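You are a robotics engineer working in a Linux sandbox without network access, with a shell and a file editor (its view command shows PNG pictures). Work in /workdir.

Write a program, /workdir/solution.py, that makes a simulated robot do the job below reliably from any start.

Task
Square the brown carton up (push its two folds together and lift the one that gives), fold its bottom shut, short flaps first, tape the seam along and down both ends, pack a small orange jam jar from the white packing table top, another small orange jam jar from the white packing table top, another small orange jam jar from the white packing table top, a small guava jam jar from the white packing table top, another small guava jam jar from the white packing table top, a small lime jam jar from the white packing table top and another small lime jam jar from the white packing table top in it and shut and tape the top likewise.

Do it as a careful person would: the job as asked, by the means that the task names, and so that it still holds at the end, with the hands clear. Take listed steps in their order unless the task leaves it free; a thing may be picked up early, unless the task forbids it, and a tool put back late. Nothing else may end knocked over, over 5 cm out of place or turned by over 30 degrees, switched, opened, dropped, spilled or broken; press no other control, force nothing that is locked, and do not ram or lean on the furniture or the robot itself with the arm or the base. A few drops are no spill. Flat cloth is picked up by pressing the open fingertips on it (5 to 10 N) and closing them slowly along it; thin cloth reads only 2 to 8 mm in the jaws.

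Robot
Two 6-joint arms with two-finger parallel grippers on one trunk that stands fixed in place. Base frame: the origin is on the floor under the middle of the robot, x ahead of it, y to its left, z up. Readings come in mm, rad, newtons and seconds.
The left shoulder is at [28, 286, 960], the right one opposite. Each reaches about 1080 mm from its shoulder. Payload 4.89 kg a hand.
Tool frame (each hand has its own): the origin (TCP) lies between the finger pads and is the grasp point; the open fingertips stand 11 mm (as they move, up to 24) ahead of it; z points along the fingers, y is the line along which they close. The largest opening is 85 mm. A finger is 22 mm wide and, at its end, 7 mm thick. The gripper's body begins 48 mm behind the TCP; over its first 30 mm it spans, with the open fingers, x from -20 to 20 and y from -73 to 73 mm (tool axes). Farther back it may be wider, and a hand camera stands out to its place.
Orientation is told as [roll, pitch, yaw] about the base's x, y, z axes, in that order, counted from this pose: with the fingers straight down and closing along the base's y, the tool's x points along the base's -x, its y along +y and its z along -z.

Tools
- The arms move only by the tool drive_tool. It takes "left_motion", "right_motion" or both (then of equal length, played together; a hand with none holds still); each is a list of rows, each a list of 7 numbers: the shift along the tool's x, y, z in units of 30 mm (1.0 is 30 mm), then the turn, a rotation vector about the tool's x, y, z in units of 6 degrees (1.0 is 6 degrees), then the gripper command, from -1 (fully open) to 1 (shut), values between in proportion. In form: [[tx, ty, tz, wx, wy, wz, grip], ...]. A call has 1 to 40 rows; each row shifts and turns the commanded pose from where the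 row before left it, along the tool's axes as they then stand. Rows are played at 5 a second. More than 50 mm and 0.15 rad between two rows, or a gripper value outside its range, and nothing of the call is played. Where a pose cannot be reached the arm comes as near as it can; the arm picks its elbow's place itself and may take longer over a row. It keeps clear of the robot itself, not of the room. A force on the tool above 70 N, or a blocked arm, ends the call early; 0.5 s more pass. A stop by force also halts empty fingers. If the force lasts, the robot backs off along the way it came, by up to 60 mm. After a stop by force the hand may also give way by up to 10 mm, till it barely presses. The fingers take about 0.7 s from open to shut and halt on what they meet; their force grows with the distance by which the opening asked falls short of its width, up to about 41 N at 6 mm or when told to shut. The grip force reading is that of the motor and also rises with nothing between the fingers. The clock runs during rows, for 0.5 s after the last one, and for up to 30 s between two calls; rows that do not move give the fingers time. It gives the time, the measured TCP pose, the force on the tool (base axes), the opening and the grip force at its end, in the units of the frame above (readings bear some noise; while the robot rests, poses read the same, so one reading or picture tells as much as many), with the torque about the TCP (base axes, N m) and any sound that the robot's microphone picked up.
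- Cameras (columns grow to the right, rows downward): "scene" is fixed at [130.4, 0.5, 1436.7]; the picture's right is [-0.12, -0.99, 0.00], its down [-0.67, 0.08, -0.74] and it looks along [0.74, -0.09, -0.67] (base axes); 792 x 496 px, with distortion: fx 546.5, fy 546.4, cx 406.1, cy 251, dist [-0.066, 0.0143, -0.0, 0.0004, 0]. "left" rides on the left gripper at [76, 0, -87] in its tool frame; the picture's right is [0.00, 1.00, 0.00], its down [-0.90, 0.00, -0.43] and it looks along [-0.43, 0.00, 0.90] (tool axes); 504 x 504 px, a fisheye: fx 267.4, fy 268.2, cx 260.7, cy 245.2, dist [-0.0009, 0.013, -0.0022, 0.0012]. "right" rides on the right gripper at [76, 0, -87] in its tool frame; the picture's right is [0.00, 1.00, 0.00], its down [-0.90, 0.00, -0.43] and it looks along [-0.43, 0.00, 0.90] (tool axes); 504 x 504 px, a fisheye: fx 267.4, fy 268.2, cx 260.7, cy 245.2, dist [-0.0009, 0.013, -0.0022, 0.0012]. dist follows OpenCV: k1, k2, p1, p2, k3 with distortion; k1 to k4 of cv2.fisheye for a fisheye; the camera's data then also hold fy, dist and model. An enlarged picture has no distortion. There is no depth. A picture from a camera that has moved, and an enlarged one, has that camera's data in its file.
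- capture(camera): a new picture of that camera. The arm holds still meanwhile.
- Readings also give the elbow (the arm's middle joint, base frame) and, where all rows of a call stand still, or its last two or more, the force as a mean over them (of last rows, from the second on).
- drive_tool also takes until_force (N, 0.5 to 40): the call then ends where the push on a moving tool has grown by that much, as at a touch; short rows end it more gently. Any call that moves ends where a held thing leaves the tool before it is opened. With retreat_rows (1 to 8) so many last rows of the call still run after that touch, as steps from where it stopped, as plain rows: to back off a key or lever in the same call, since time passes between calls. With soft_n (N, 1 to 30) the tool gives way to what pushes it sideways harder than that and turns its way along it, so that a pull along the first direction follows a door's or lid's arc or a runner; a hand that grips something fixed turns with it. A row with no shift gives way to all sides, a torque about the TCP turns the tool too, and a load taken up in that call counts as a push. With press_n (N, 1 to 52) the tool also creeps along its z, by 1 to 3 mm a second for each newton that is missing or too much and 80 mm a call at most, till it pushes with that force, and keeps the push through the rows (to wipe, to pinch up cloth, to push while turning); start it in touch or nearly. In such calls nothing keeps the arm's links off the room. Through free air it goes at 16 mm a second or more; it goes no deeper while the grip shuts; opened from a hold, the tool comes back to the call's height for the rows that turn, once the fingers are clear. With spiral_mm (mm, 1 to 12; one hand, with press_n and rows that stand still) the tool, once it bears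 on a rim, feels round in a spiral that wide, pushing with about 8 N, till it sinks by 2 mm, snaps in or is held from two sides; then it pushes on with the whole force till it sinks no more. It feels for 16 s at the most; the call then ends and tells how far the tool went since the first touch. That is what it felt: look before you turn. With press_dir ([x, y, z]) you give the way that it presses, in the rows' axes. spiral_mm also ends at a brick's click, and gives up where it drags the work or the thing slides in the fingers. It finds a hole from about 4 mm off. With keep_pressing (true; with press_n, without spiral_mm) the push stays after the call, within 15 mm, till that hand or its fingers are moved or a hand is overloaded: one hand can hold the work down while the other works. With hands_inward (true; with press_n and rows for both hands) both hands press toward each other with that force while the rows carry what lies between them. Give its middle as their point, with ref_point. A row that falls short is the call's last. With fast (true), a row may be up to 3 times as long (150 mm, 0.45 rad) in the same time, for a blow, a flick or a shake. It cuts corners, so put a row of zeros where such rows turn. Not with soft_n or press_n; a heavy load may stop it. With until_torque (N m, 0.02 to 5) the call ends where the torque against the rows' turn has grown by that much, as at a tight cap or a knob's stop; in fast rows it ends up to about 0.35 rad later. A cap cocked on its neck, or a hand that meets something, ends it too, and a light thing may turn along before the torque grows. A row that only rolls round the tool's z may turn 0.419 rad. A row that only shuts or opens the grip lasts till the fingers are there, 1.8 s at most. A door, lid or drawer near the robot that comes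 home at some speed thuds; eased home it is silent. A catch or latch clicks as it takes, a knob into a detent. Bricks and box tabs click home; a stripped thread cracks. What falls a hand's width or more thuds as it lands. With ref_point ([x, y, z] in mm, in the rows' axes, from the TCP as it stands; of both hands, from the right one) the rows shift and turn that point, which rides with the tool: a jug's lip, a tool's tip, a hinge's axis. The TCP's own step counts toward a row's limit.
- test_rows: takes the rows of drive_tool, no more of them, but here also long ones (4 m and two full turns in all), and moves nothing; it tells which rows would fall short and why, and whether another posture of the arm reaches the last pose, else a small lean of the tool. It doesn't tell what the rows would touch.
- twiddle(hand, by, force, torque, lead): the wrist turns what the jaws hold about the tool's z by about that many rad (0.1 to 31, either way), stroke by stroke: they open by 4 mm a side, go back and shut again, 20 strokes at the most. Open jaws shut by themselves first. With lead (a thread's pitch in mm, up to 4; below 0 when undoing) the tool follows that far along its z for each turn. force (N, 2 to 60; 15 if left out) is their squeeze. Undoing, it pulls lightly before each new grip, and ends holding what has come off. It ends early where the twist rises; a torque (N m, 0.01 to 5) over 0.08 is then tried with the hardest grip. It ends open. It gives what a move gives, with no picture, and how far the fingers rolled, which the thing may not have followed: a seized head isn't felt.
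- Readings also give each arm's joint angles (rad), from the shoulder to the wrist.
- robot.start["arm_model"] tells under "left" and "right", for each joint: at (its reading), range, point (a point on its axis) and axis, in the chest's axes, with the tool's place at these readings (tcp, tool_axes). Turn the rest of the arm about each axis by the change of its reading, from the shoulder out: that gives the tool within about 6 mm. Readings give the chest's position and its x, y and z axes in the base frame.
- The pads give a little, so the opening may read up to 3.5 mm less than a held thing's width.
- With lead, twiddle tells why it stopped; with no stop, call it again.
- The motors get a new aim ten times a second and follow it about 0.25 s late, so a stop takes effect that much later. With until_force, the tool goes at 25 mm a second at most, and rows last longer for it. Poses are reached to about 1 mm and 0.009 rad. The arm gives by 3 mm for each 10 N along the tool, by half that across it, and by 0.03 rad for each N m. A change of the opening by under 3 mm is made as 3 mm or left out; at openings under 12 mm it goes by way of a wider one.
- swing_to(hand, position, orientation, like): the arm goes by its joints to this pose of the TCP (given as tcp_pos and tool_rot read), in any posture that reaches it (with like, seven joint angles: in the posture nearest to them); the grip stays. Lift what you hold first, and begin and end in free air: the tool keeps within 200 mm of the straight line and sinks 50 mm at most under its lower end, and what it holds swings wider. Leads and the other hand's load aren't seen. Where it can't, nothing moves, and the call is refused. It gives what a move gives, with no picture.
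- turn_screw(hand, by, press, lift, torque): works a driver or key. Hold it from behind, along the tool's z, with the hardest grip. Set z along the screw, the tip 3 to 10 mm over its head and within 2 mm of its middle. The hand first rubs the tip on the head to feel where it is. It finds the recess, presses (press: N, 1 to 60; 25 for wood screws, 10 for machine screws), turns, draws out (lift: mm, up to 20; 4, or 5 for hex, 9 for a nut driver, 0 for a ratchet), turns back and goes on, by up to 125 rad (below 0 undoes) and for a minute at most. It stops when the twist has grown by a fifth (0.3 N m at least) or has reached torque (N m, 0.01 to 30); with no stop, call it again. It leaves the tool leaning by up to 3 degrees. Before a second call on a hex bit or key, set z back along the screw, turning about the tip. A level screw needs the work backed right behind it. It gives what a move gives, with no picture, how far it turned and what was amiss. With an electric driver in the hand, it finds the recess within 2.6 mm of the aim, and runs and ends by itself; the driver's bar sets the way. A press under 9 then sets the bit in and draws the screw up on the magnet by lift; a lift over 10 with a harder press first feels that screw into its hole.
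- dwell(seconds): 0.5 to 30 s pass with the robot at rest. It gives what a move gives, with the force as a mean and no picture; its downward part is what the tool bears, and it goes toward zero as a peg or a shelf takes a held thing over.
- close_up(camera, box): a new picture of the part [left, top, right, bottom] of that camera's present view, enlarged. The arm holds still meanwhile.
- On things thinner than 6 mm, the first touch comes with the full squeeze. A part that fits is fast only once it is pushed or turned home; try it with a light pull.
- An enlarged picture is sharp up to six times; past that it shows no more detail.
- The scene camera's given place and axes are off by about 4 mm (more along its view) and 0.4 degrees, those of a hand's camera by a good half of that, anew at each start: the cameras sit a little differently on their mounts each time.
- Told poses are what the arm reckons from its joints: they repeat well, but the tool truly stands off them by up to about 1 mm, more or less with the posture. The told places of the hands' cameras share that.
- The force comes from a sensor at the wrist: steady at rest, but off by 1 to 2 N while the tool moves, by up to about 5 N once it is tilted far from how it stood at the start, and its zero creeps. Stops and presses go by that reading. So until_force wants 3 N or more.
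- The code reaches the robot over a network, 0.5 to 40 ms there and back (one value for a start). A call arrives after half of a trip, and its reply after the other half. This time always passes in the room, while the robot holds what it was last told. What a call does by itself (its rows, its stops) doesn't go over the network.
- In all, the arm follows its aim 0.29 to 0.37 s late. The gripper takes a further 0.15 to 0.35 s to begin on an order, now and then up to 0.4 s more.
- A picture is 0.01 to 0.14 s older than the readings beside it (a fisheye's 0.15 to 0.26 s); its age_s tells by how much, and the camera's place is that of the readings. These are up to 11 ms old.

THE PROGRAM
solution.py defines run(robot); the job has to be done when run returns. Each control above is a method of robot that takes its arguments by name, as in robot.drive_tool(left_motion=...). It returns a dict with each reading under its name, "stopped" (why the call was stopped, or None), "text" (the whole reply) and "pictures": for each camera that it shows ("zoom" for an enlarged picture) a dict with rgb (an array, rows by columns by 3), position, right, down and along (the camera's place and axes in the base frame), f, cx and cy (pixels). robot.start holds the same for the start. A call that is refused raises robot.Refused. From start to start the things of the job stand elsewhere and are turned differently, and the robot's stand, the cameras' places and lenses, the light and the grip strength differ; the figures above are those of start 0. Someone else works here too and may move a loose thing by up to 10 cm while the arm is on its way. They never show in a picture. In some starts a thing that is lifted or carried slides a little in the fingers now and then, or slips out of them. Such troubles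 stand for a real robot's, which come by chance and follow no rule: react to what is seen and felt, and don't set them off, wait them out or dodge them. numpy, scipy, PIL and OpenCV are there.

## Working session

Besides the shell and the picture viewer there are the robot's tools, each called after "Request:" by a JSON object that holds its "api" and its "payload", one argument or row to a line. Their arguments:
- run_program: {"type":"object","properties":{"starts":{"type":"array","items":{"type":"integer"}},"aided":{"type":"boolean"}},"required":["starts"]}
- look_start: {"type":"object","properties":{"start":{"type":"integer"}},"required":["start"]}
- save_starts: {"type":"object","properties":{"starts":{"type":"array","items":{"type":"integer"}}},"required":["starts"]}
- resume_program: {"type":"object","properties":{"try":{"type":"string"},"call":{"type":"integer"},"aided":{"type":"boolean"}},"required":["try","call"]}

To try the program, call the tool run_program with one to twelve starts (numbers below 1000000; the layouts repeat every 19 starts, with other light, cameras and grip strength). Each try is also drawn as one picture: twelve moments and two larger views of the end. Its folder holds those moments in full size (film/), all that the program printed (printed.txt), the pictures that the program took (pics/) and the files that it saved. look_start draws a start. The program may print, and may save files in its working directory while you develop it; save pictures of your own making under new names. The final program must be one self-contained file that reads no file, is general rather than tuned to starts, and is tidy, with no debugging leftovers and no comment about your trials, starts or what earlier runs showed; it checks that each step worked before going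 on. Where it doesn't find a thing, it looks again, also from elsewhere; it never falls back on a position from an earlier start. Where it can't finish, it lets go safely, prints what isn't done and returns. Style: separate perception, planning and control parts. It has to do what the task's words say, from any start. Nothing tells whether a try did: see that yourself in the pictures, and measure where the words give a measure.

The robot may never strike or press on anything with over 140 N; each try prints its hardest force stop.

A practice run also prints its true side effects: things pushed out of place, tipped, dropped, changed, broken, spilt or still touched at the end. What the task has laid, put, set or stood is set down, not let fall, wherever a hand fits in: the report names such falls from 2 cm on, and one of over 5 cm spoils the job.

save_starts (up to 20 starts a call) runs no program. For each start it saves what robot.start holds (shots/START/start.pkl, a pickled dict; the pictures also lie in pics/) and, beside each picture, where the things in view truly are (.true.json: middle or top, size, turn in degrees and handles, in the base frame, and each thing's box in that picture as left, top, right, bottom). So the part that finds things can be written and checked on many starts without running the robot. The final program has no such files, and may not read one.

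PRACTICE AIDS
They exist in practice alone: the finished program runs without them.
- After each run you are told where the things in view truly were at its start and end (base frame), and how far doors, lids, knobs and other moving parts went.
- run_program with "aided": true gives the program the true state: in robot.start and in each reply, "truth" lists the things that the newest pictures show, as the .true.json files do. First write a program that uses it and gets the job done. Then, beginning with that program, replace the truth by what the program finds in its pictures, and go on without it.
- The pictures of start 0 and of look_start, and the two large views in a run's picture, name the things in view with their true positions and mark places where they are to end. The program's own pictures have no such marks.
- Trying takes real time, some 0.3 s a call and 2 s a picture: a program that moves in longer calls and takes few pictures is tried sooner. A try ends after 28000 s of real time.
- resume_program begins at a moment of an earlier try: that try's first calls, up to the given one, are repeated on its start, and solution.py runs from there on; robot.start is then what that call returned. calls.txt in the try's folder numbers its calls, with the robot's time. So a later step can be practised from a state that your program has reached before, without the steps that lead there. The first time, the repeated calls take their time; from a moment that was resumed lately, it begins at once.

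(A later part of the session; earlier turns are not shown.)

```bash
cd /workdir && ls src dev && cat go build dr && wc -l src/*.py
```

```text
dev:
__pycache__
chk.py
devkit.py
dry.py
ed.py
final.py
kin.py
layouts.py
lib.py
ov.py
rect.py
replay.py
steps.py
t_aside.py
t_c.py
t_cal.py
t_cart.py
t_col.py
t_end.py
t_far.py
t_feas.py
t_feas2.py
t_front.py
t_front2.py
t_grip.py
t_hand.py
t_jar.py
t_jars.py
t_jars2.py
t_jh.py
t_jstat.py
t_jsum.py
t_k.py
t_kinds.py
t_l.py
t_l2.py
t_l3.py
t_lay.py
t_leaf.py
t_m.py
t_map.py
t_model.py
t_mount.py
t_packed.py
t_pick.py
t_pk.py
t_prof.py
t_refind.py
t_scan.py
t_self.py
t_selfwhy.py
t_show.py
t_sq.py
t_start.py
t_survey.py
t_tab.py
t_tab2.py
t_tab3.py
t_table.py
t_tape.py
t_tape2.py
t_tol.py
t_turns.py
t_v.py
tablefit.py
tf.pkl
unused.py

src:
head.txt
p0_geometry.py
p1_model.py
p2_room.py
p3_things.py
p4_plans.py
p4b_layout.py
p5a_views.py
p5b_find.py
p5c_scene.py
p6_control.py
p6b_mover.py
p7_job.py
#!/bin/bash
# [F=faults] go until [rundir call]  -> writes the dev stub
if [ -n "$2" ]; then R=",resume=('$2',$3)"; fi
cat > /workdir/solution.py <<P
import sys; sys.path.insert(0,'/workdir/dev')
from final import *
def run(robot): DevJob(robot$R,faults='$F').go($1)
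P
#!/bin/bash
# writes the self-contained solution.py from src/
cd /workdir
{ cat src/head.txt; cat src/p*.py; } > solution.py
python -c "import solution" && wc -l solution.py
#!/bin/bash
# dr "args for cpu 1" "args for cpu 2"
cd /workdir; export OMP_NUM_THREADS=1 OPENBLAS_NUM_THREADS=1
timeout 560 python dev/dry.py $1 > /tmp/d1.txt 2>&1 &
timeout 560 python dev/dry.py $2 > /tmp/d2.txt 2>&1; wait
cat /tmp/d1.txt /tmp/d2.txt | sed "s/'take a jar: -[0-9] r jars -[0-9]',\? \?//g; s/| retries \[\] //; s/| tight \[\] //; s/| moves {}//" | cut -c1-${W:-330}
   112 src/p0_geometry.py
   117 src/p1_model.py
   202 src/p2_room.py
   144 src/p3_things.py
   409 src/p4_plans.py
   228 src/p4b_layout.py
   265 src/p5a_views.py
   314 src/p5b_find.py
   131 src/p5c_scene.py
   161 src/p6_control.py
   108 src/p6b_mover.py
   575 src/p7_job.py
  2766 total
```

```bash
cd /workdir && cat src/p7_job.py
```

```text
# ----------------------------------------------------------------------------
# The job: its steps, each with its check
# ----------------------------------------------------------------------------

class Job:
    TRIES = 4
    FIRM, VAGUE = (1.0, 1, 1, 1, 1), (8.0, 12, 12, 12, 12)     # how well the corner and the upper flaps are known

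    def __init__(self, hands):
        self.hands, self.room = hands, Room(hands.chest())
        self.scene, self.mover, self.layout = Scene(hands, self.room), Mover(hands, self.room), Layout(self.room)
        self.outcomes = []            # how the carton may be left if the step at hand breaks off
        self.site = None              # where the standing carton has room to be worked on
        self.gun_home = None          # where the gun belongs, for as long as it is away from there
        self.kind = self.grip = None  # the kind of the jar taken last; the grip on it, or on the gun
        self.strips = 0               # how many have been begun on the seam at hand

    def steps(self):
        return [('find the things', self.survey),
                ('square the carton up', self.square),
                ('stand the carton bottom up', self.stand),
                ('fold the bottom shut and tape it', self.close),
                ('turn the carton over', self.turn_over),
                ('open the top flaps', self.spread),
                *[(f'pack jar {i + 1} ({kind})', functools.partial(self.pack, kind, slot))
                  for i, (kind, slot) in enumerate(zip(JAR_ORDER, JAR_SLOTS))],
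                ('fold the top shut and tape it', self.close),
                ('leave the tape gun in its place', self.tidy)]

    def persist(self, step):
        """Do a step; after a mishap, get the hands free, look how things stand and do it again."""
        self.outcomes, self.strips = [], 0
        for attempt in range(self.TRIES + 1):
            try:
                if attempt and step != self.survey:
                    self.let_go()
                    self.observe(*self.outcomes, loose=self.VAGUE)
                return step()
            except Trouble as trouble:
                if attempt == self.TRIES:
                    raise
                self.report(trouble)

    def report(self, trouble):
        print(f'Trying again, as {trouble}.')

    def let_go(self):
        """Put down what the hands hold, and draw them back."""
        hands = self.hands
        if 'left' in hands.held and not hands.held['left']:
            hands.move({'left': shift(z=-40) @ hands.aim('left')}, until_force=6)
            hands.release('left', 40)
        self.mover.withdraw(self.scene.carton.top[2, 3])
        if 'left' in hands.held:
            self.return_gun()
        if 'right' in hands.held:
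            self.set_aside()

    # Looking

    def survey(self):
        """Find the table from high up, then the things on it; its height by touch, and how the cameras sit."""
        scene = self.scene
        views = self.find_table()
        scene.survey(views, 20)
        for left, right, roll in (((260, 180), (620, 190), 120), ((150, 200), (500, 200), -240)):
            views += self.look({'left': vec(*left, 0), 'right': vec(*right, 30)}, roll=roll)
            scene.survey(views, 20)
        scene.reframe(shift(z=self.feel_table(barest_spots(views))), views)
        views = scene.calibrate(views, scene.survey(views, 0.01))
        doubts = scene.survey(views, 0.01)
        for left, right in (((350, 200), (650, 280)), ((120, 120), (560, 100)), ((200, 300), (450, 300))):
            if doubts:
                views = views[-2:] + self.look({'left': vec(*left, 0), 'right': vec(*right, 30)})
                doubts = scene.survey(views, 0.01)
        if doubts:
            raise Trouble(f'these are not found: {", ".join(doubts)}')

    def look(self, targets, **how):
        """Views of these points, one from each hand that is named."""
        self.mover.look(targets, **how)
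        return [self.scene.view(h) for h in targets]

    def find_table(self):
        """Returns the views in which it was found."""
        scene, hands = self.scene, self.hands
        scene.start_afresh()
        views = [scene.view(camera) for camera in ('scene', *HANDS)]
        hands.move({h: shift(z=max(350 - hands.aim(h)[2, 3], 0)) @ hands.aim(h) for h in HANDS})
        for left, right in (((680, 150), (620, -330)), ((550, 400), (700, -100)), ((600, -100), (450, -550))):
            views += self.look({'left': vec(*left, 0), 'right': vec(*right, 0)}, distance=500)
            if scene.find_table(views):
                return views
            views = [view for view in views if view.fisheye]      # the robot's head may be in the scene camera's way
        raise Trouble('the packing table is not found')

    def feel_table(self, spots):
        """The height of the table's top."""
        plan = self.mover.begin([plan for h in HANDS for plan in feel_plans(h, spots)], 'feel the table')
        if not self.hands.play(plan, 'lower', 'touch'):
            raise Trouble('the table is not felt')
        (hand,) = plan.gaps
        height = self.hands.pose(hand)[2, 3] - tip_length(self.hands.gap(hand))
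        self.hands.play(plan, 'leave')
        return height

    def observe(self, *guesses, loose=FIRM, free=HANDS):
        """Look at the carton with the hands that are free, from elsewhere too if it is like none of the guesses."""
        guesses, views = guesses or [self.scene.carton], []
        self.scene.update(carton=guesses[0])
        self.room.solids['carton'] = [solid for guess in guesses for solid in guess.solids()]
        for off, least in (((0, 0, 0), CERTAIN), ((60, 60, 60), CERTAIN), ((-60, -40, 100), SURE)):
            views += self.look(dict.fromkeys(free, guesses[0].middle[:3, 3] + off))
            if self.scene.see_carton(views, guesses, loose, least):
                self.scene.see_jars(views)
                self.outcomes = [] if free == HANDS else self.outcomes
                return views
        raise Trouble('the carton is not found as it should be')

    def approach(self, plans, what):
        """Bring the hands to the start of a step on the carton; if it has been moved meanwhile, plan anew."""
        doubted = None
        for _ in range(self.TRIES):
            place, plan = self.scene.carton.place, self.mover.begin(plans(self.scene.carton), what)
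            if self.scene.carton_stayed([self.scene.view(camera) for camera in (*plan.gaps, 'scene')]):
                return plan
            if doubted is not None and apart(doubted, place) < 6:
                return plan
            doubted = place
            self.observe()
        raise Trouble('the carton does not stay in its place')

    # Squaring and standing the carton

    def square(self):
        hands = self.hands
        if self.scene.carton.corner > 70:
            return
        if self.scene.carton.corner < 12:
            self.slide_clear()
        plan = self.approach(lambda carton: square_plans(carton.place, carton.corner), 'square the carton')
        flat, slack = self.scene.carton, 0.0
        hands.play(plan, 'lower', 'beside')
        if flat.corner < 12:
            if not hands.play(plan, 'touch'):
                raise Trouble('the folds are not felt')
            slack = (inv(flat.place) @ (plan.notes['on'] - hands.aim('right')))[0, 3]
        squared = flat.but(place=plan.notes['end'], corner=84)
        self.outcomes = [flat, squared, flat.but(corner=15), flat.but(place=blend(flat.place, squared.place, 0.5), corner=35)]
        hands.play(square_plan(flat.place, flat.corner, plan.notes['spins'], slack), 'push', 'open', 'bend', 'leave')
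        self.observe(squared, loose=(8, 2, 2, 2, 2))
        if self.scene.carton.corner <= 70:
            raise Trouble('the carton does not stay open')

    def slide_clear(self):
        """Slide the flat carton to where the hands have room at both its folds."""
        goal, margin = self.layout.squaring_place(self.scene.carton.place)
        if goal is None:
            raise Trouble('there is no room to square the carton')
        for _ in range(self.TRIES):
            if self.room.best(square_plans(self.scene.carton.place))[1] > margin - 4:
                return
            self.hands.play(self.approach(lambda carton: slide_plans(carton.place, goal), 'slide the carton'))
            self.observe(self.scene.carton.but(place=goal))

    def stand(self):
        hands, carton = self.hands, self.scene.carton
        place, _ = self.layout.bottom_place(carton.lying, carton.corner, self.scene.gun)
        if place is None:
            raise Trouble('there is no room to fold the bottom')
        self.site = place
        if carton.pitch is not None and apart(carton.place, place) < 20:
            return
        plan = self.approach(lambda c: self.layout.standing(c.lying, place, c.corner)[:1], 'stand the carton')
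        hands.play(plan, 'reach')
        if not hands.take('left', (1, 9)):
            hands.release('left', 50)
            raise Trouble('the flap is not in the hand')
        standing, midway = Carton(place, 0, STANDING_CORNER), blend(carton.place, place, 0.5)
        self.outcomes = [carton, standing, standing.but(place=midway), carton.but(place=midway), carton.but(place=place)]
        hands.play(plan, 'turn', 'set')
        hands.release('left', 40)
        hands.play(plan, 'leave')
        self.observe(standing, loose=(5, 3, 3, 3, 3))
        if apart(self.scene.carton.place, place) > 40:
            raise Trouble('the carton does not stand where it should')

    def restore(self):
        """If the carton has been moved off its site, bring it back, unless its long flaps are spread over its walls."""
        carton = self.scene.carton
        off, pitch = apart(carton.place, self.site), 180 * (carton.lower == SHUT)
        back = Carry(carton.place, self.site, (pitch, pitch))
        if np.abs(carton.upper).max() < 20:
            if off > 40:
                (self.turn_over if pitch else self.stand)()
        elif off > 22 and min(carton.upper[2:]) > -20 and self.layout.carrying(back)[1] > self.mover.LEAST:
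            self.carry(back, carton.but(place=self.site))

    def carry(self, carry, after):
        """Lift the carton with both hands, and see that it then stands about as after does."""
        carton, midway = self.scene.carton, blend(carry.start, carry.goal, 0.5)
        plan = self.approach(lambda c: self.layout.carrying(Carry(c.place, carry.goal, carry.pitches))[:1], 'carry the carton')
        self.outcomes = [carton, after, after.but(place=midway), carton.but(place=midway)]
        self.hands.play(plan)
        self.observe(after)

    # Folding and taping

    def close(self):
        """Fold the upper flaps and tape them; a strip that does not look or sound whole gets another over it."""
        self.tidy()
        self.restore()
        holder = self.fold()
        top, pressing = self.scene.carton.top, self.hands.aim('right')
        self.take_gun(busy=True)
        if not np.allclose(self.hands.aim('right'), pressing):
            self.hands.move({'right': pressing}, speed=20)
        heard = self.lay_tape(top, holder)
        self.hands.play(holder, 'leave')
        self.return_gun()
        seen = self.look_at_tape()
        if not (seen and heard or seen and self.strips > 1 or heard and self.strips > 2):
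            raise Trouble('the tape does not run from end to end')

    def look_at_tape(self):
        """Tells whether it shows along the seam and on both ends."""
        views = self.observe()
        self.expect(SPRUNG)
        top = self.scene.carton.top
        ends = {h: apply(top, vec(side * OUTSIDE[0], 0, -20)) for h, side in zip(HANDS, (1, -1))}
        return shows_tape(views + self.look(ends, sources={h: 2 * end - top[:3, 3] for h, end in ends.items()}), top)

    def expect(self, upper):
        """Note how the upper flaps would come to rest if the hands left them now, unless tape holds them."""
        self.outcomes = [self.scene.carton.but(upper=angles) for angles in [SHUT] * bool(self.strips) + [upper]]

    def fold(self):
        """Fold the upper flaps, the short ones first; the right hand stays on the long ones. Returns its plan."""
        hands, mover, scene = self.hands, self.mover, self.scene
        opened = max(0.0, -min(scene.carton.upper)) if scene.carton.lower == SHUT else 0.0
        short, (right, left) = None, scene.carton.upper[2:]
        if left < 30:
            short = self.approach(lambda carton: short_flap_plans(carton.top, opened), 'fold the short flaps')
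            self.expect((60, 60, right, left))
            hands.play(short, 'lower', 'fold', 'bridge', 'leave')
            self.observe(scene.carton.but(upper=(97, 97, right, left)), loose=(3, 1, 1, 4, 4), free=['left'])
        press = mover.begin(left_flap_plans(scene.carton.top, opened), 'fold the left flap', bool(short))
        self.outcomes += [scene.carton.but(upper=(*SPRUNG[:2], right, angle)) for angle in (25, 45)]
        hands.play(press, 'lower', 'fold')
        self.feel_flap('left', -10)
        hands.play(press, 'press')
        self.feel_flap('left', 4)
        self.expect((*SPRUNG[:2], right, SPRUNG[3]))
        if short:
            hands.play(short, 'release')
        self.observe(scene.carton.but(upper=(90, 90, right, 88)), loose=(1, 1, 1, 4, 2), free=['right'])
        holder = mover.begin(right_flap_plans(scene.carton.top, opened), 'fold the right flap', True)
        self.expect(SPRUNG)
        hands.play(holder, 'lower', 'fold', 'hold')
        hands.play(press, 'leave')
        self.feel_flap('right', 3)
        self.observe(scene.carton.but(upper=SHUT, corner=89), loose=(2, 1, 1, 1, 1), free=['left'])
        return holder

    def feel_flap(self, hand, least):
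        """A shut flap pushes the hand up with some newtons: with more it is jammed, with less it has been missed."""
        if not least < self.hands.force(hand)[2] < 28:
            raise Trouble('a long flap does not feel shut')

    def find_gun(self):
        """Look for the gun: round where it was last known, then round where it lay at first."""
        scene = self.scene
        last = shift(*self.hands.lost.pop('left')[:2]) if 'left' in self.hands.lost else scene.gun
        for guess in filter(lambda g: g is not None, (last, self.gun_home, shift(150, 200), shift(330, 200))):
            if scene.see_gun(self.look({'left': guess[:3, 3]}), guess, (160, 160, 180)):
                return
        raise Trouble('the gun is not found')

    def take_gun(self, busy=False):
        scene = self.scene
        for _ in range(self.TRIES):
            expected = scene.gun
            self.mover.begin([gun_plan(expected)], 'take the gun', busy)
            try:
                if not scene.see_gun([scene.view('left')], expected):
                    self.find_gun()
                elif apart(scene.gun, expected) < 15 and self.lift_gun():
                    return
            except Dropped:
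                self.hands.move({'left': shift(z=60) @ self.hands.aim('left')})
                self.find_gun()
        raise Trouble('the gun is not in the hand')

    def lift_gun(self):
        """Tells whether it is in the hand."""
        hands, scene, plan = self.hands, self.scene, gun_plan(self.scene.gun)
        hands.move(plan.start)
        if not hands.play(plan, 'reach') and hands.take('left', (19, 26), carried(GUN_GRIP, GUN_PARTS)):
            self.gun_home, self.grip = scene.gun if self.gun_home is None else self.gun_home, GUN_GRIP
            scene.update(gun=None)
            hands.play(plan, 'lift')
            return True
        hands.release('left', 55)
        hands.move(plan.start)
        return False

    def drag_gun(self, goal):
        hands = self.hands
        plan = self.mover.begin(drag_plans(self.scene.gun, goal), 'drag the gun')
        hands.play(plan, 'reach')
        hands.grip({'left': 0}, 2)
        try:
            hands.play(plan, 'drag')
        finally:
            hands.release('left', 44)
        hands.play(plan, 'leave')
        self.scene.update(gun=goal)
        self.find_gun()

    def measure_gun(self):
        """Find how the gun sits in the hand now."""
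        grip, sure = find_gun_in_hand(self.scene.view('left'), self.hands.pose('left'), self.grip)
        if sure >= SURE:
            self.grip, self.hands.held['left'] = grip, carried(grip, GUN_PARTS)
        return sure >= SURE

    def return_gun(self):
        hands, home = self.hands, self.gun_home
        self.mover.travel({'left': shift(z=60) @ home @ self.grip})
        self.measure_gun()
        hands.move({'left': [shift(z=60) @ home @ self.grip, shift(z=14) @ home @ self.grip]}, speed=80)
        hands.move({'left': shift(z=-8) @ home @ self.grip}, speed=15, until_force=3)
        hands.release('left', 55)
        self.scene.update(gun=home)
        hands.move({'left': hands.aim('left') @ shift(z=-90)})
        if self.scene.see_gun([self.scene.view('left')], home) and apart(self.scene.gun, home) < 30:
            self.gun_home = None

    def tidy(self):
        """Bring the gun to its place, unless it has been seen there."""
        if self.gun_home is not None:
            self.find_gun()
        if self.gun_home is not None and apart(self.scene.gun, self.gun_home) > 30:
            if self.room.margin(gun_plan(self.scene.gun)) < 0:
                self.drag_gun(self.layout.gun_spot(self.scene.gun))
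            self.take_gun()
            self.return_gun()
            if self.gun_home is not None:
                raise Trouble('the gun does not lie in its place')

    def lay_tape(self, top, holder):
        """One strip from the near wall to the far one; tells whether it was heard to stick on both and to be cut."""
        hands = self.hands
        hands.play(self.mover.begin([tape_plan(top, self.grip).until('near')], 'tape', True), 'back')
        if not self.measure_gun():
            raise Trouble('the gun does not sit well in the hand')
        hands.play(tape_plan(top, self.grip), 'near')
        free, hands.heard, self.strips = hands.force('left'), '', self.strips + 1
        self.expect(SPRUNG)
        inward = self.press_roller(top, 'on', free)
        hands.play(tape_plan(inward @ top, self.grip), 'up')
        began = hands.heard.count('rip') > 1
        top = self.press_roller(inward @ top, 'top', free) @ top
        hands.play(tape_plan(inward @ top, self.grip), 'join')
        hands.play(holder, 'aside')
        hands.play(tape_plan(top, self.grip), 'along', 'over')
        hands.heard = ''
        plan = tape_plan(self.press_roller(top, 'round', hands.force('left')) @ top, self.grip)
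        hands.play(plan, 'down')
        for tilt in CUT_TILTS:
            if 'snap' not in hands.heard:
                hands.play(plan, f'cut {tilt}')
        hands.play(plan, 'leave')
        return began and 'rip' in hands.heard and 'snap' in hands.heard

    def press_roller(self, top, stroke, free):
        """Set the roller's push on one face right by feel; returns the shift of top with which the plans give that push.

        Once the tape is heard to stick, the push is not made so hard that the gun pries the jaws open."""
        hands, (tilt, normal, wanted) = self.hands, ROLLER_PUSHES[stroke]
        outward, gap, depth, most = top[:3, :3] @ (normal[0], 0, normal[1]), hands.gap('left'), 0.0, wanted + 1.5
        for attempt in range(self.TRIES + 1):
            hands.play(tape_plan(pose(-depth * outward) @ top, self.grip), stroke)
            lack, stuck = wanted - (hands.force('left') - free) @ outward, 'rip' in hands.heard
            if not stuck and lack < 0.6:
                lack += most - wanted
            if attempt == self.TRIES or lack > -1.5 and (lack < 0.6 + 0.5 * stuck or stuck and hands.gap('left') > gap + 1):
                break
            depth += np.clip(lack * (roller_give(tilt, normal) @ normal), -4, 4)
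        return pose(-depth * outward)

    # Turning the carton over and opening its top

    def turn_over(self):
        goal, _ = self.layout.top_place(self.scene.gun, [place for _, place in self.scene.jars])
        if goal is None:
            raise Trouble('there is no room to pack the carton')
        self.site = goal
        for _ in range(2 * self.TRIES):
            carton = self.scene.carton
            if carton.lower == SHUT and apart(carton.place, goal) < 15:
                return
            carry = self.layout.turning(carton.place, 180 if carton.lower == SHUT else carton.pitch, goal)
            if carry is None:
                break
            pitch = carry.pitches[1]
            self.carry(carry, Carton(carry.goal, lower=SHUT) if abs(pitch) == 180 else Carton(carry.goal, pitch, upper=SHUT))
        raise Trouble('there is no room to turn the carton over')

    def spread(self):
        self.restore()
        for pair in SPREAD_PAIRS:
            def narrow():
                return max(angle for flap, angle in zip(FLAPS, self.scene.carton.upper) if flap in pair) > -35

            if narrow():
                upper = [-SPREAD_REST if flap in pair else angle for flap, angle in zip(FLAPS, self.scene.carton.upper)]
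                plan = self.approach(lambda carton: spread_plans(carton.top, pair), 'open the top flaps')
                self.outcomes = [self.scene.carton.but(upper=tuple(upper)), self.scene.carton]
                self.hands.play(plan)
                self.observe(*self.outcomes, loose=(1, 8, 8, 8, 8))
            if narrow():
                raise Trouble('the top flaps do not stay open')

    # Packing

    def pack(self, kind, slot):
        hands, scene = self.hands, self.scene
        if 'right' in hands.lost and not self.retrieve():
            return
        self.take_jar(kind)
        if self.grip[2, 2] > -0.99:
            self.take_jar(kind, self.set_aside())
        self.grip = JAR_UPRIGHT
        self.mover.begin(pack_plans(scene.carton.top, slot), 'pack a jar')
        self.observe(loose=(1, 4, 4, 4, 4), free=['left'])
        self.measure_jar()
        plan = self.mover.begin(pack_plans(scene.carton.top, slot, self.grip), 'pack a jar')
        self.set_down(plan)
        foot = plan.notes['foot'][:3, 3]
        if not shows_jar(scene.view('right'), foot):
            hands.lost['right'] = foot
            raise Trouble('the jar is not seen in its place')

    def take_jar(self, kind, near=None):
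        """Take a standing jar of this kind, the one nearest to near if that is given."""
        hands, mover, scene = self.hands, self.mover, self.scene
        sought = itertools.cycle(((620, 190), (450, 280), (680, 330), (300, 200), (560, 80)))
        missed = []

        def misses(place):
            return sum(np.linalg.norm(place - other) < 12 for other in missed)

        for _ in range(3 * self.TRIES):
            source = self.room.arms['right'].place if near is None else near
            places = sorted((p for k, p in scene.jars if k == kind), key=lambda p: np.linalg.norm(p - source))
            places = [p for p in places if misses(p) < 2]
            if not places:
                self.look_for_jars(vec(*next(sought), 30))
                continue
            place, plan, margin = self.layout.easiest_pick(places if near is None else places[:1], [p for _, p in scene.jars],
                                                           heading(hands.aim('right') @ turn(DOWN)))
            if margin < mover.LEAST:
                raise Trouble('there is no room to take a jar')
            mover.begin([plan.until('start')], 'take a jar')
            seen = [jar for jar in scene.see_jars([scene.view('right')]) if np.linalg.norm(jar[1] - place) < 12]
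            seen += [(kind, place)] * misses(place)           # a jar that leans shows from farther off only
            scene.forget(place)
            if seen and seen[0][0] == kind:
                plan = pick_plan(shift(*seen[0][1]), **plan.notes)
                if self.room.margin(plan) < min(margin - 3, -2):
                    scene.update(jars=scene.jars + seen[:1])
                    continue
                if self.pick(kind, plan):
                    return
            missed.append(place)
            self.look_for_jars(place)
        self.kind, hands.lost['right'] = kind, missed[-1] if missed else vec(*next(sought), 0)
        raise Trouble(f'no standing {kind} jar could be taken')

    def look_for_jars(self, target):
        self.scene.see_jars(self.look({'right': target}))

    def pick(self, kind, plan):
        """Tells whether the jar is in the hand."""
        hands = self.hands
        hands.move(plan.start)
        if not hands.play(plan, 'reach') and hands.take('right', (36, 45), jar_parts(plan.notes['grip'])):
            self.kind, self.grip = kind, plan.notes['grip']
            hands.play(plan, 'lift')
            return True
        hands.release('right', 64)
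        hands.move(plan.start)
        return False

    def measure_jar(self):
        """Find where the upright jar hangs in the hand now."""
        grip, sure = find_jar_in_hand(self.scene.view('right'), self.hands.pose('right'), JAR_UPRIGHT)
        if sure >= SURE and grip[2, 2] > -cos(10):
            self.grip = grip
            raise Trouble('the jar has turned in the hand')
        if sure >= SURE:
            self.grip = shift(*(20 * UP - apply(JAR_UPRIGHT @ inv(grip), 20 * UP))) @ JAR_UPRIGHT

    def set_down(self, plan):
        """Lower the held jar and let go of it, unless it meets something on the way."""
        hands = self.hands
        hands.play(plan, 'lower', 'set')
        if hands.pose('right')[2, 3] > plan.notes['at'][2, 3] + 12:
            hands.move(plan.start)
            raise Trouble('the jar has met something')
        hands.release('right', 49)
        hands.play(plan, 'leave')

    def set_aside(self):
        """Put the held jar on a free spot of the table, standing if that can be done; returns the spot."""
        plan = self.mover.begin(self.layout.jar_spot(self.grip, self.hands.aim('right')[:3, 3]), 'set a jar aside')
        self.set_down(plan)
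        foot = plan.notes['foot']
        if foot[2, 2] > 0.5:
            self.scene.update(jars=self.scene.jars + [(self.kind, foot[:3, 3])])
        else:
            self.hands.lost['right'] = foot[:3, 3]
        return foot[:3, 3]

    def retrieve(self):
        """Find the jar that has left the hand and have it stand on the table; tells False if it is in the carton."""
        hands, mover, scene = self.hands, self.mover, self.scene
        for _ in range(self.TRIES):
            foot = self.find_lost_jar(hands.lost['right'] * (1, 1, 0))
            if foot is None or foot[2, 2] > 0.5:
                del hands.lost['right']
                scene.update(jars=scene.jars + ([] if foot is None else [(self.kind, foot[:3, 3])]))
                return foot is not None
            hands.lost['right'] = foot[:3, 3]
            righting = self.room.best(lying_pick_plans(foot, RIGHTING))[1] > 0
            grip = mover.begin(lying_pick_plans(foot, RIGHTING + RELAYING * (not righting)), 'take a lying jar').notes['grip']
            seen = scene.see_loose_jar(scene.view('right'), foot[:3, 3], 70)
            foot = foot if seen is None else seen
            if np.linalg.norm((foot @ grip - hands.aim('right') @ shift(z=70)) * (50, 50, 50, 1)) < 25:
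                if self.pick(self.kind, pick_plan(foot, grip)):
                    del hands.lost['right']
                    self.set_aside()
                if 'right' not in hands.lost:
                    return True
        raise Trouble('the jar that slipped could not be stood up')

    def find_lost_jar(self, near):
        """The frame of its foot; None if it left the hand over the carton and is nowhere on the table."""
        scene = self.scene
        over = (np.abs(apply(inv(scene.carton.place), near)[:2]) < OUTSIDE).all()
        scene.forget(near)
        for target, reach in ((near, 130), (vec(600, 200, 0), 230), (vec(350, 200, 0), 230)):
            foot = scene.see_loose_jar(*self.look({'right': target}), target, reach)
            if foot is not None:
                return foot
        if not over:
            raise Trouble('the jar that slipped is not found')
        return None


def run(robot):
    job = Job(Hands(robot))
    steps = job.steps()
    for i, (_, step) in enumerate(steps):
        try:
            job.persist(step)
        except Exception as trouble:
                job.let_go()
            print(f'Given up, as {trouble}. Not done: {"; ".join(name for name, _ in steps[i:])}.')
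            return
    print('The carton is packed and taped.')
```

```bash
cd /workdir && time ./dr "0 1 2 3 4 5 6 7 8" "9 10 11 12 13 14 15 16 17 18"
```

```text
0: (340,108,85) (340,109,95) DONE robot 683s cpu 24s ends [0.49, 0.48, 0.48, 0.48] 
1: (310,129,95) (310,129,95) DONE robot 599s cpu 18s ends [0.48, 0.48, 0.48, 0.48] 
2: (400,118,105) (310,118,105) DONE robot 672s cpu 27s ends [0.48, 0.48, 0.48, 0.48] 
3: (400,108,85) (310,128,95) DONE robot 699s cpu 27s ends [0.3, 0.48, 0.48, 0.48] 
4: (340,129,95) (310,118,105) DONE robot 679s cpu 29s ends [0.48, 0.48, 0.48, 0.48] | tight ['square the carton: 3 l gun 3'] 
5: (370,118,105) (310,138,105) DONE robot 662s cpu 33s 4:17s ends [0.48, 0.48, 0.48, 0.48] 
6: (370,108,95) (310,138,105) DONE robot 701s cpu 26s ends [0.49, 0.48, 0.48, 0.48] 
7: (370,109,95) (310,129,95) DONE robot 672s cpu 23s ends [0.48, 0.48, 0.48, 0.48] | tight ['square the carton: 1 l gun 1'] 
8: (280,221,112) (280,236,126) DONE robot 642s cpu 40s 4:14s ends [0.49, 0.3, 0.48, 0.3] 
9: (400,138,105) (340,138,105) DONE robot 629s cpu 27s ends [0.48, 0.48, 0.48, 0.48] | tight ['carry the carton: 3 l self 3'] 
10: (430,118,105) (310,123,115) DONE robot 669s cpu 34s 4:15s ends [0.48, 0.48, 0.48, 0.48] 
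11: (400,138,105) (310,138,105) DONE robot 630s cpu 22s ends [0.48, 0.48, 0.48, 0.48] 
12: (340,138,105) (280,138,105) DONE robot 671s cpu 27s ends [0.48, 0.48, 0.48, 0.48] 
13: (267,233,108) (280,248,121) DONE robot 621s cpu 38s 4:15s ends [0.41, 0.3, 0.49, 0.3] 
14: (340,138,105) (310,118,105) DONE robot 636s cpu 28s ends [0.48, 0.48, 0.48, 0.48] 
15: (430,138,105) (340,143,115) DONE robot 623s cpu 29s 4:13s ends [0.48, 0.48, 0.48, 0.48] 
16: (280,266,110) (280,269,126) DONE robot 629s cpu 45s 2:13s 4:19s ends [0.49, 0.3, 0.48, 0.3] | tight ['take the gun: 0 l carton 0'] 
17: (400,108,85) (310,108,95) DONE robot 689s cpu 26s ends [0.49, 0.48, 0.48, 0.48] 
18: (280,220,120) (275,214,130) DONE robot 655s cpu 41s 4:18s ends [0.3, 0.3, 0.48, 0.3] 
real	5m23.804s
user	9m25.611s
sys	0m0.611s
```

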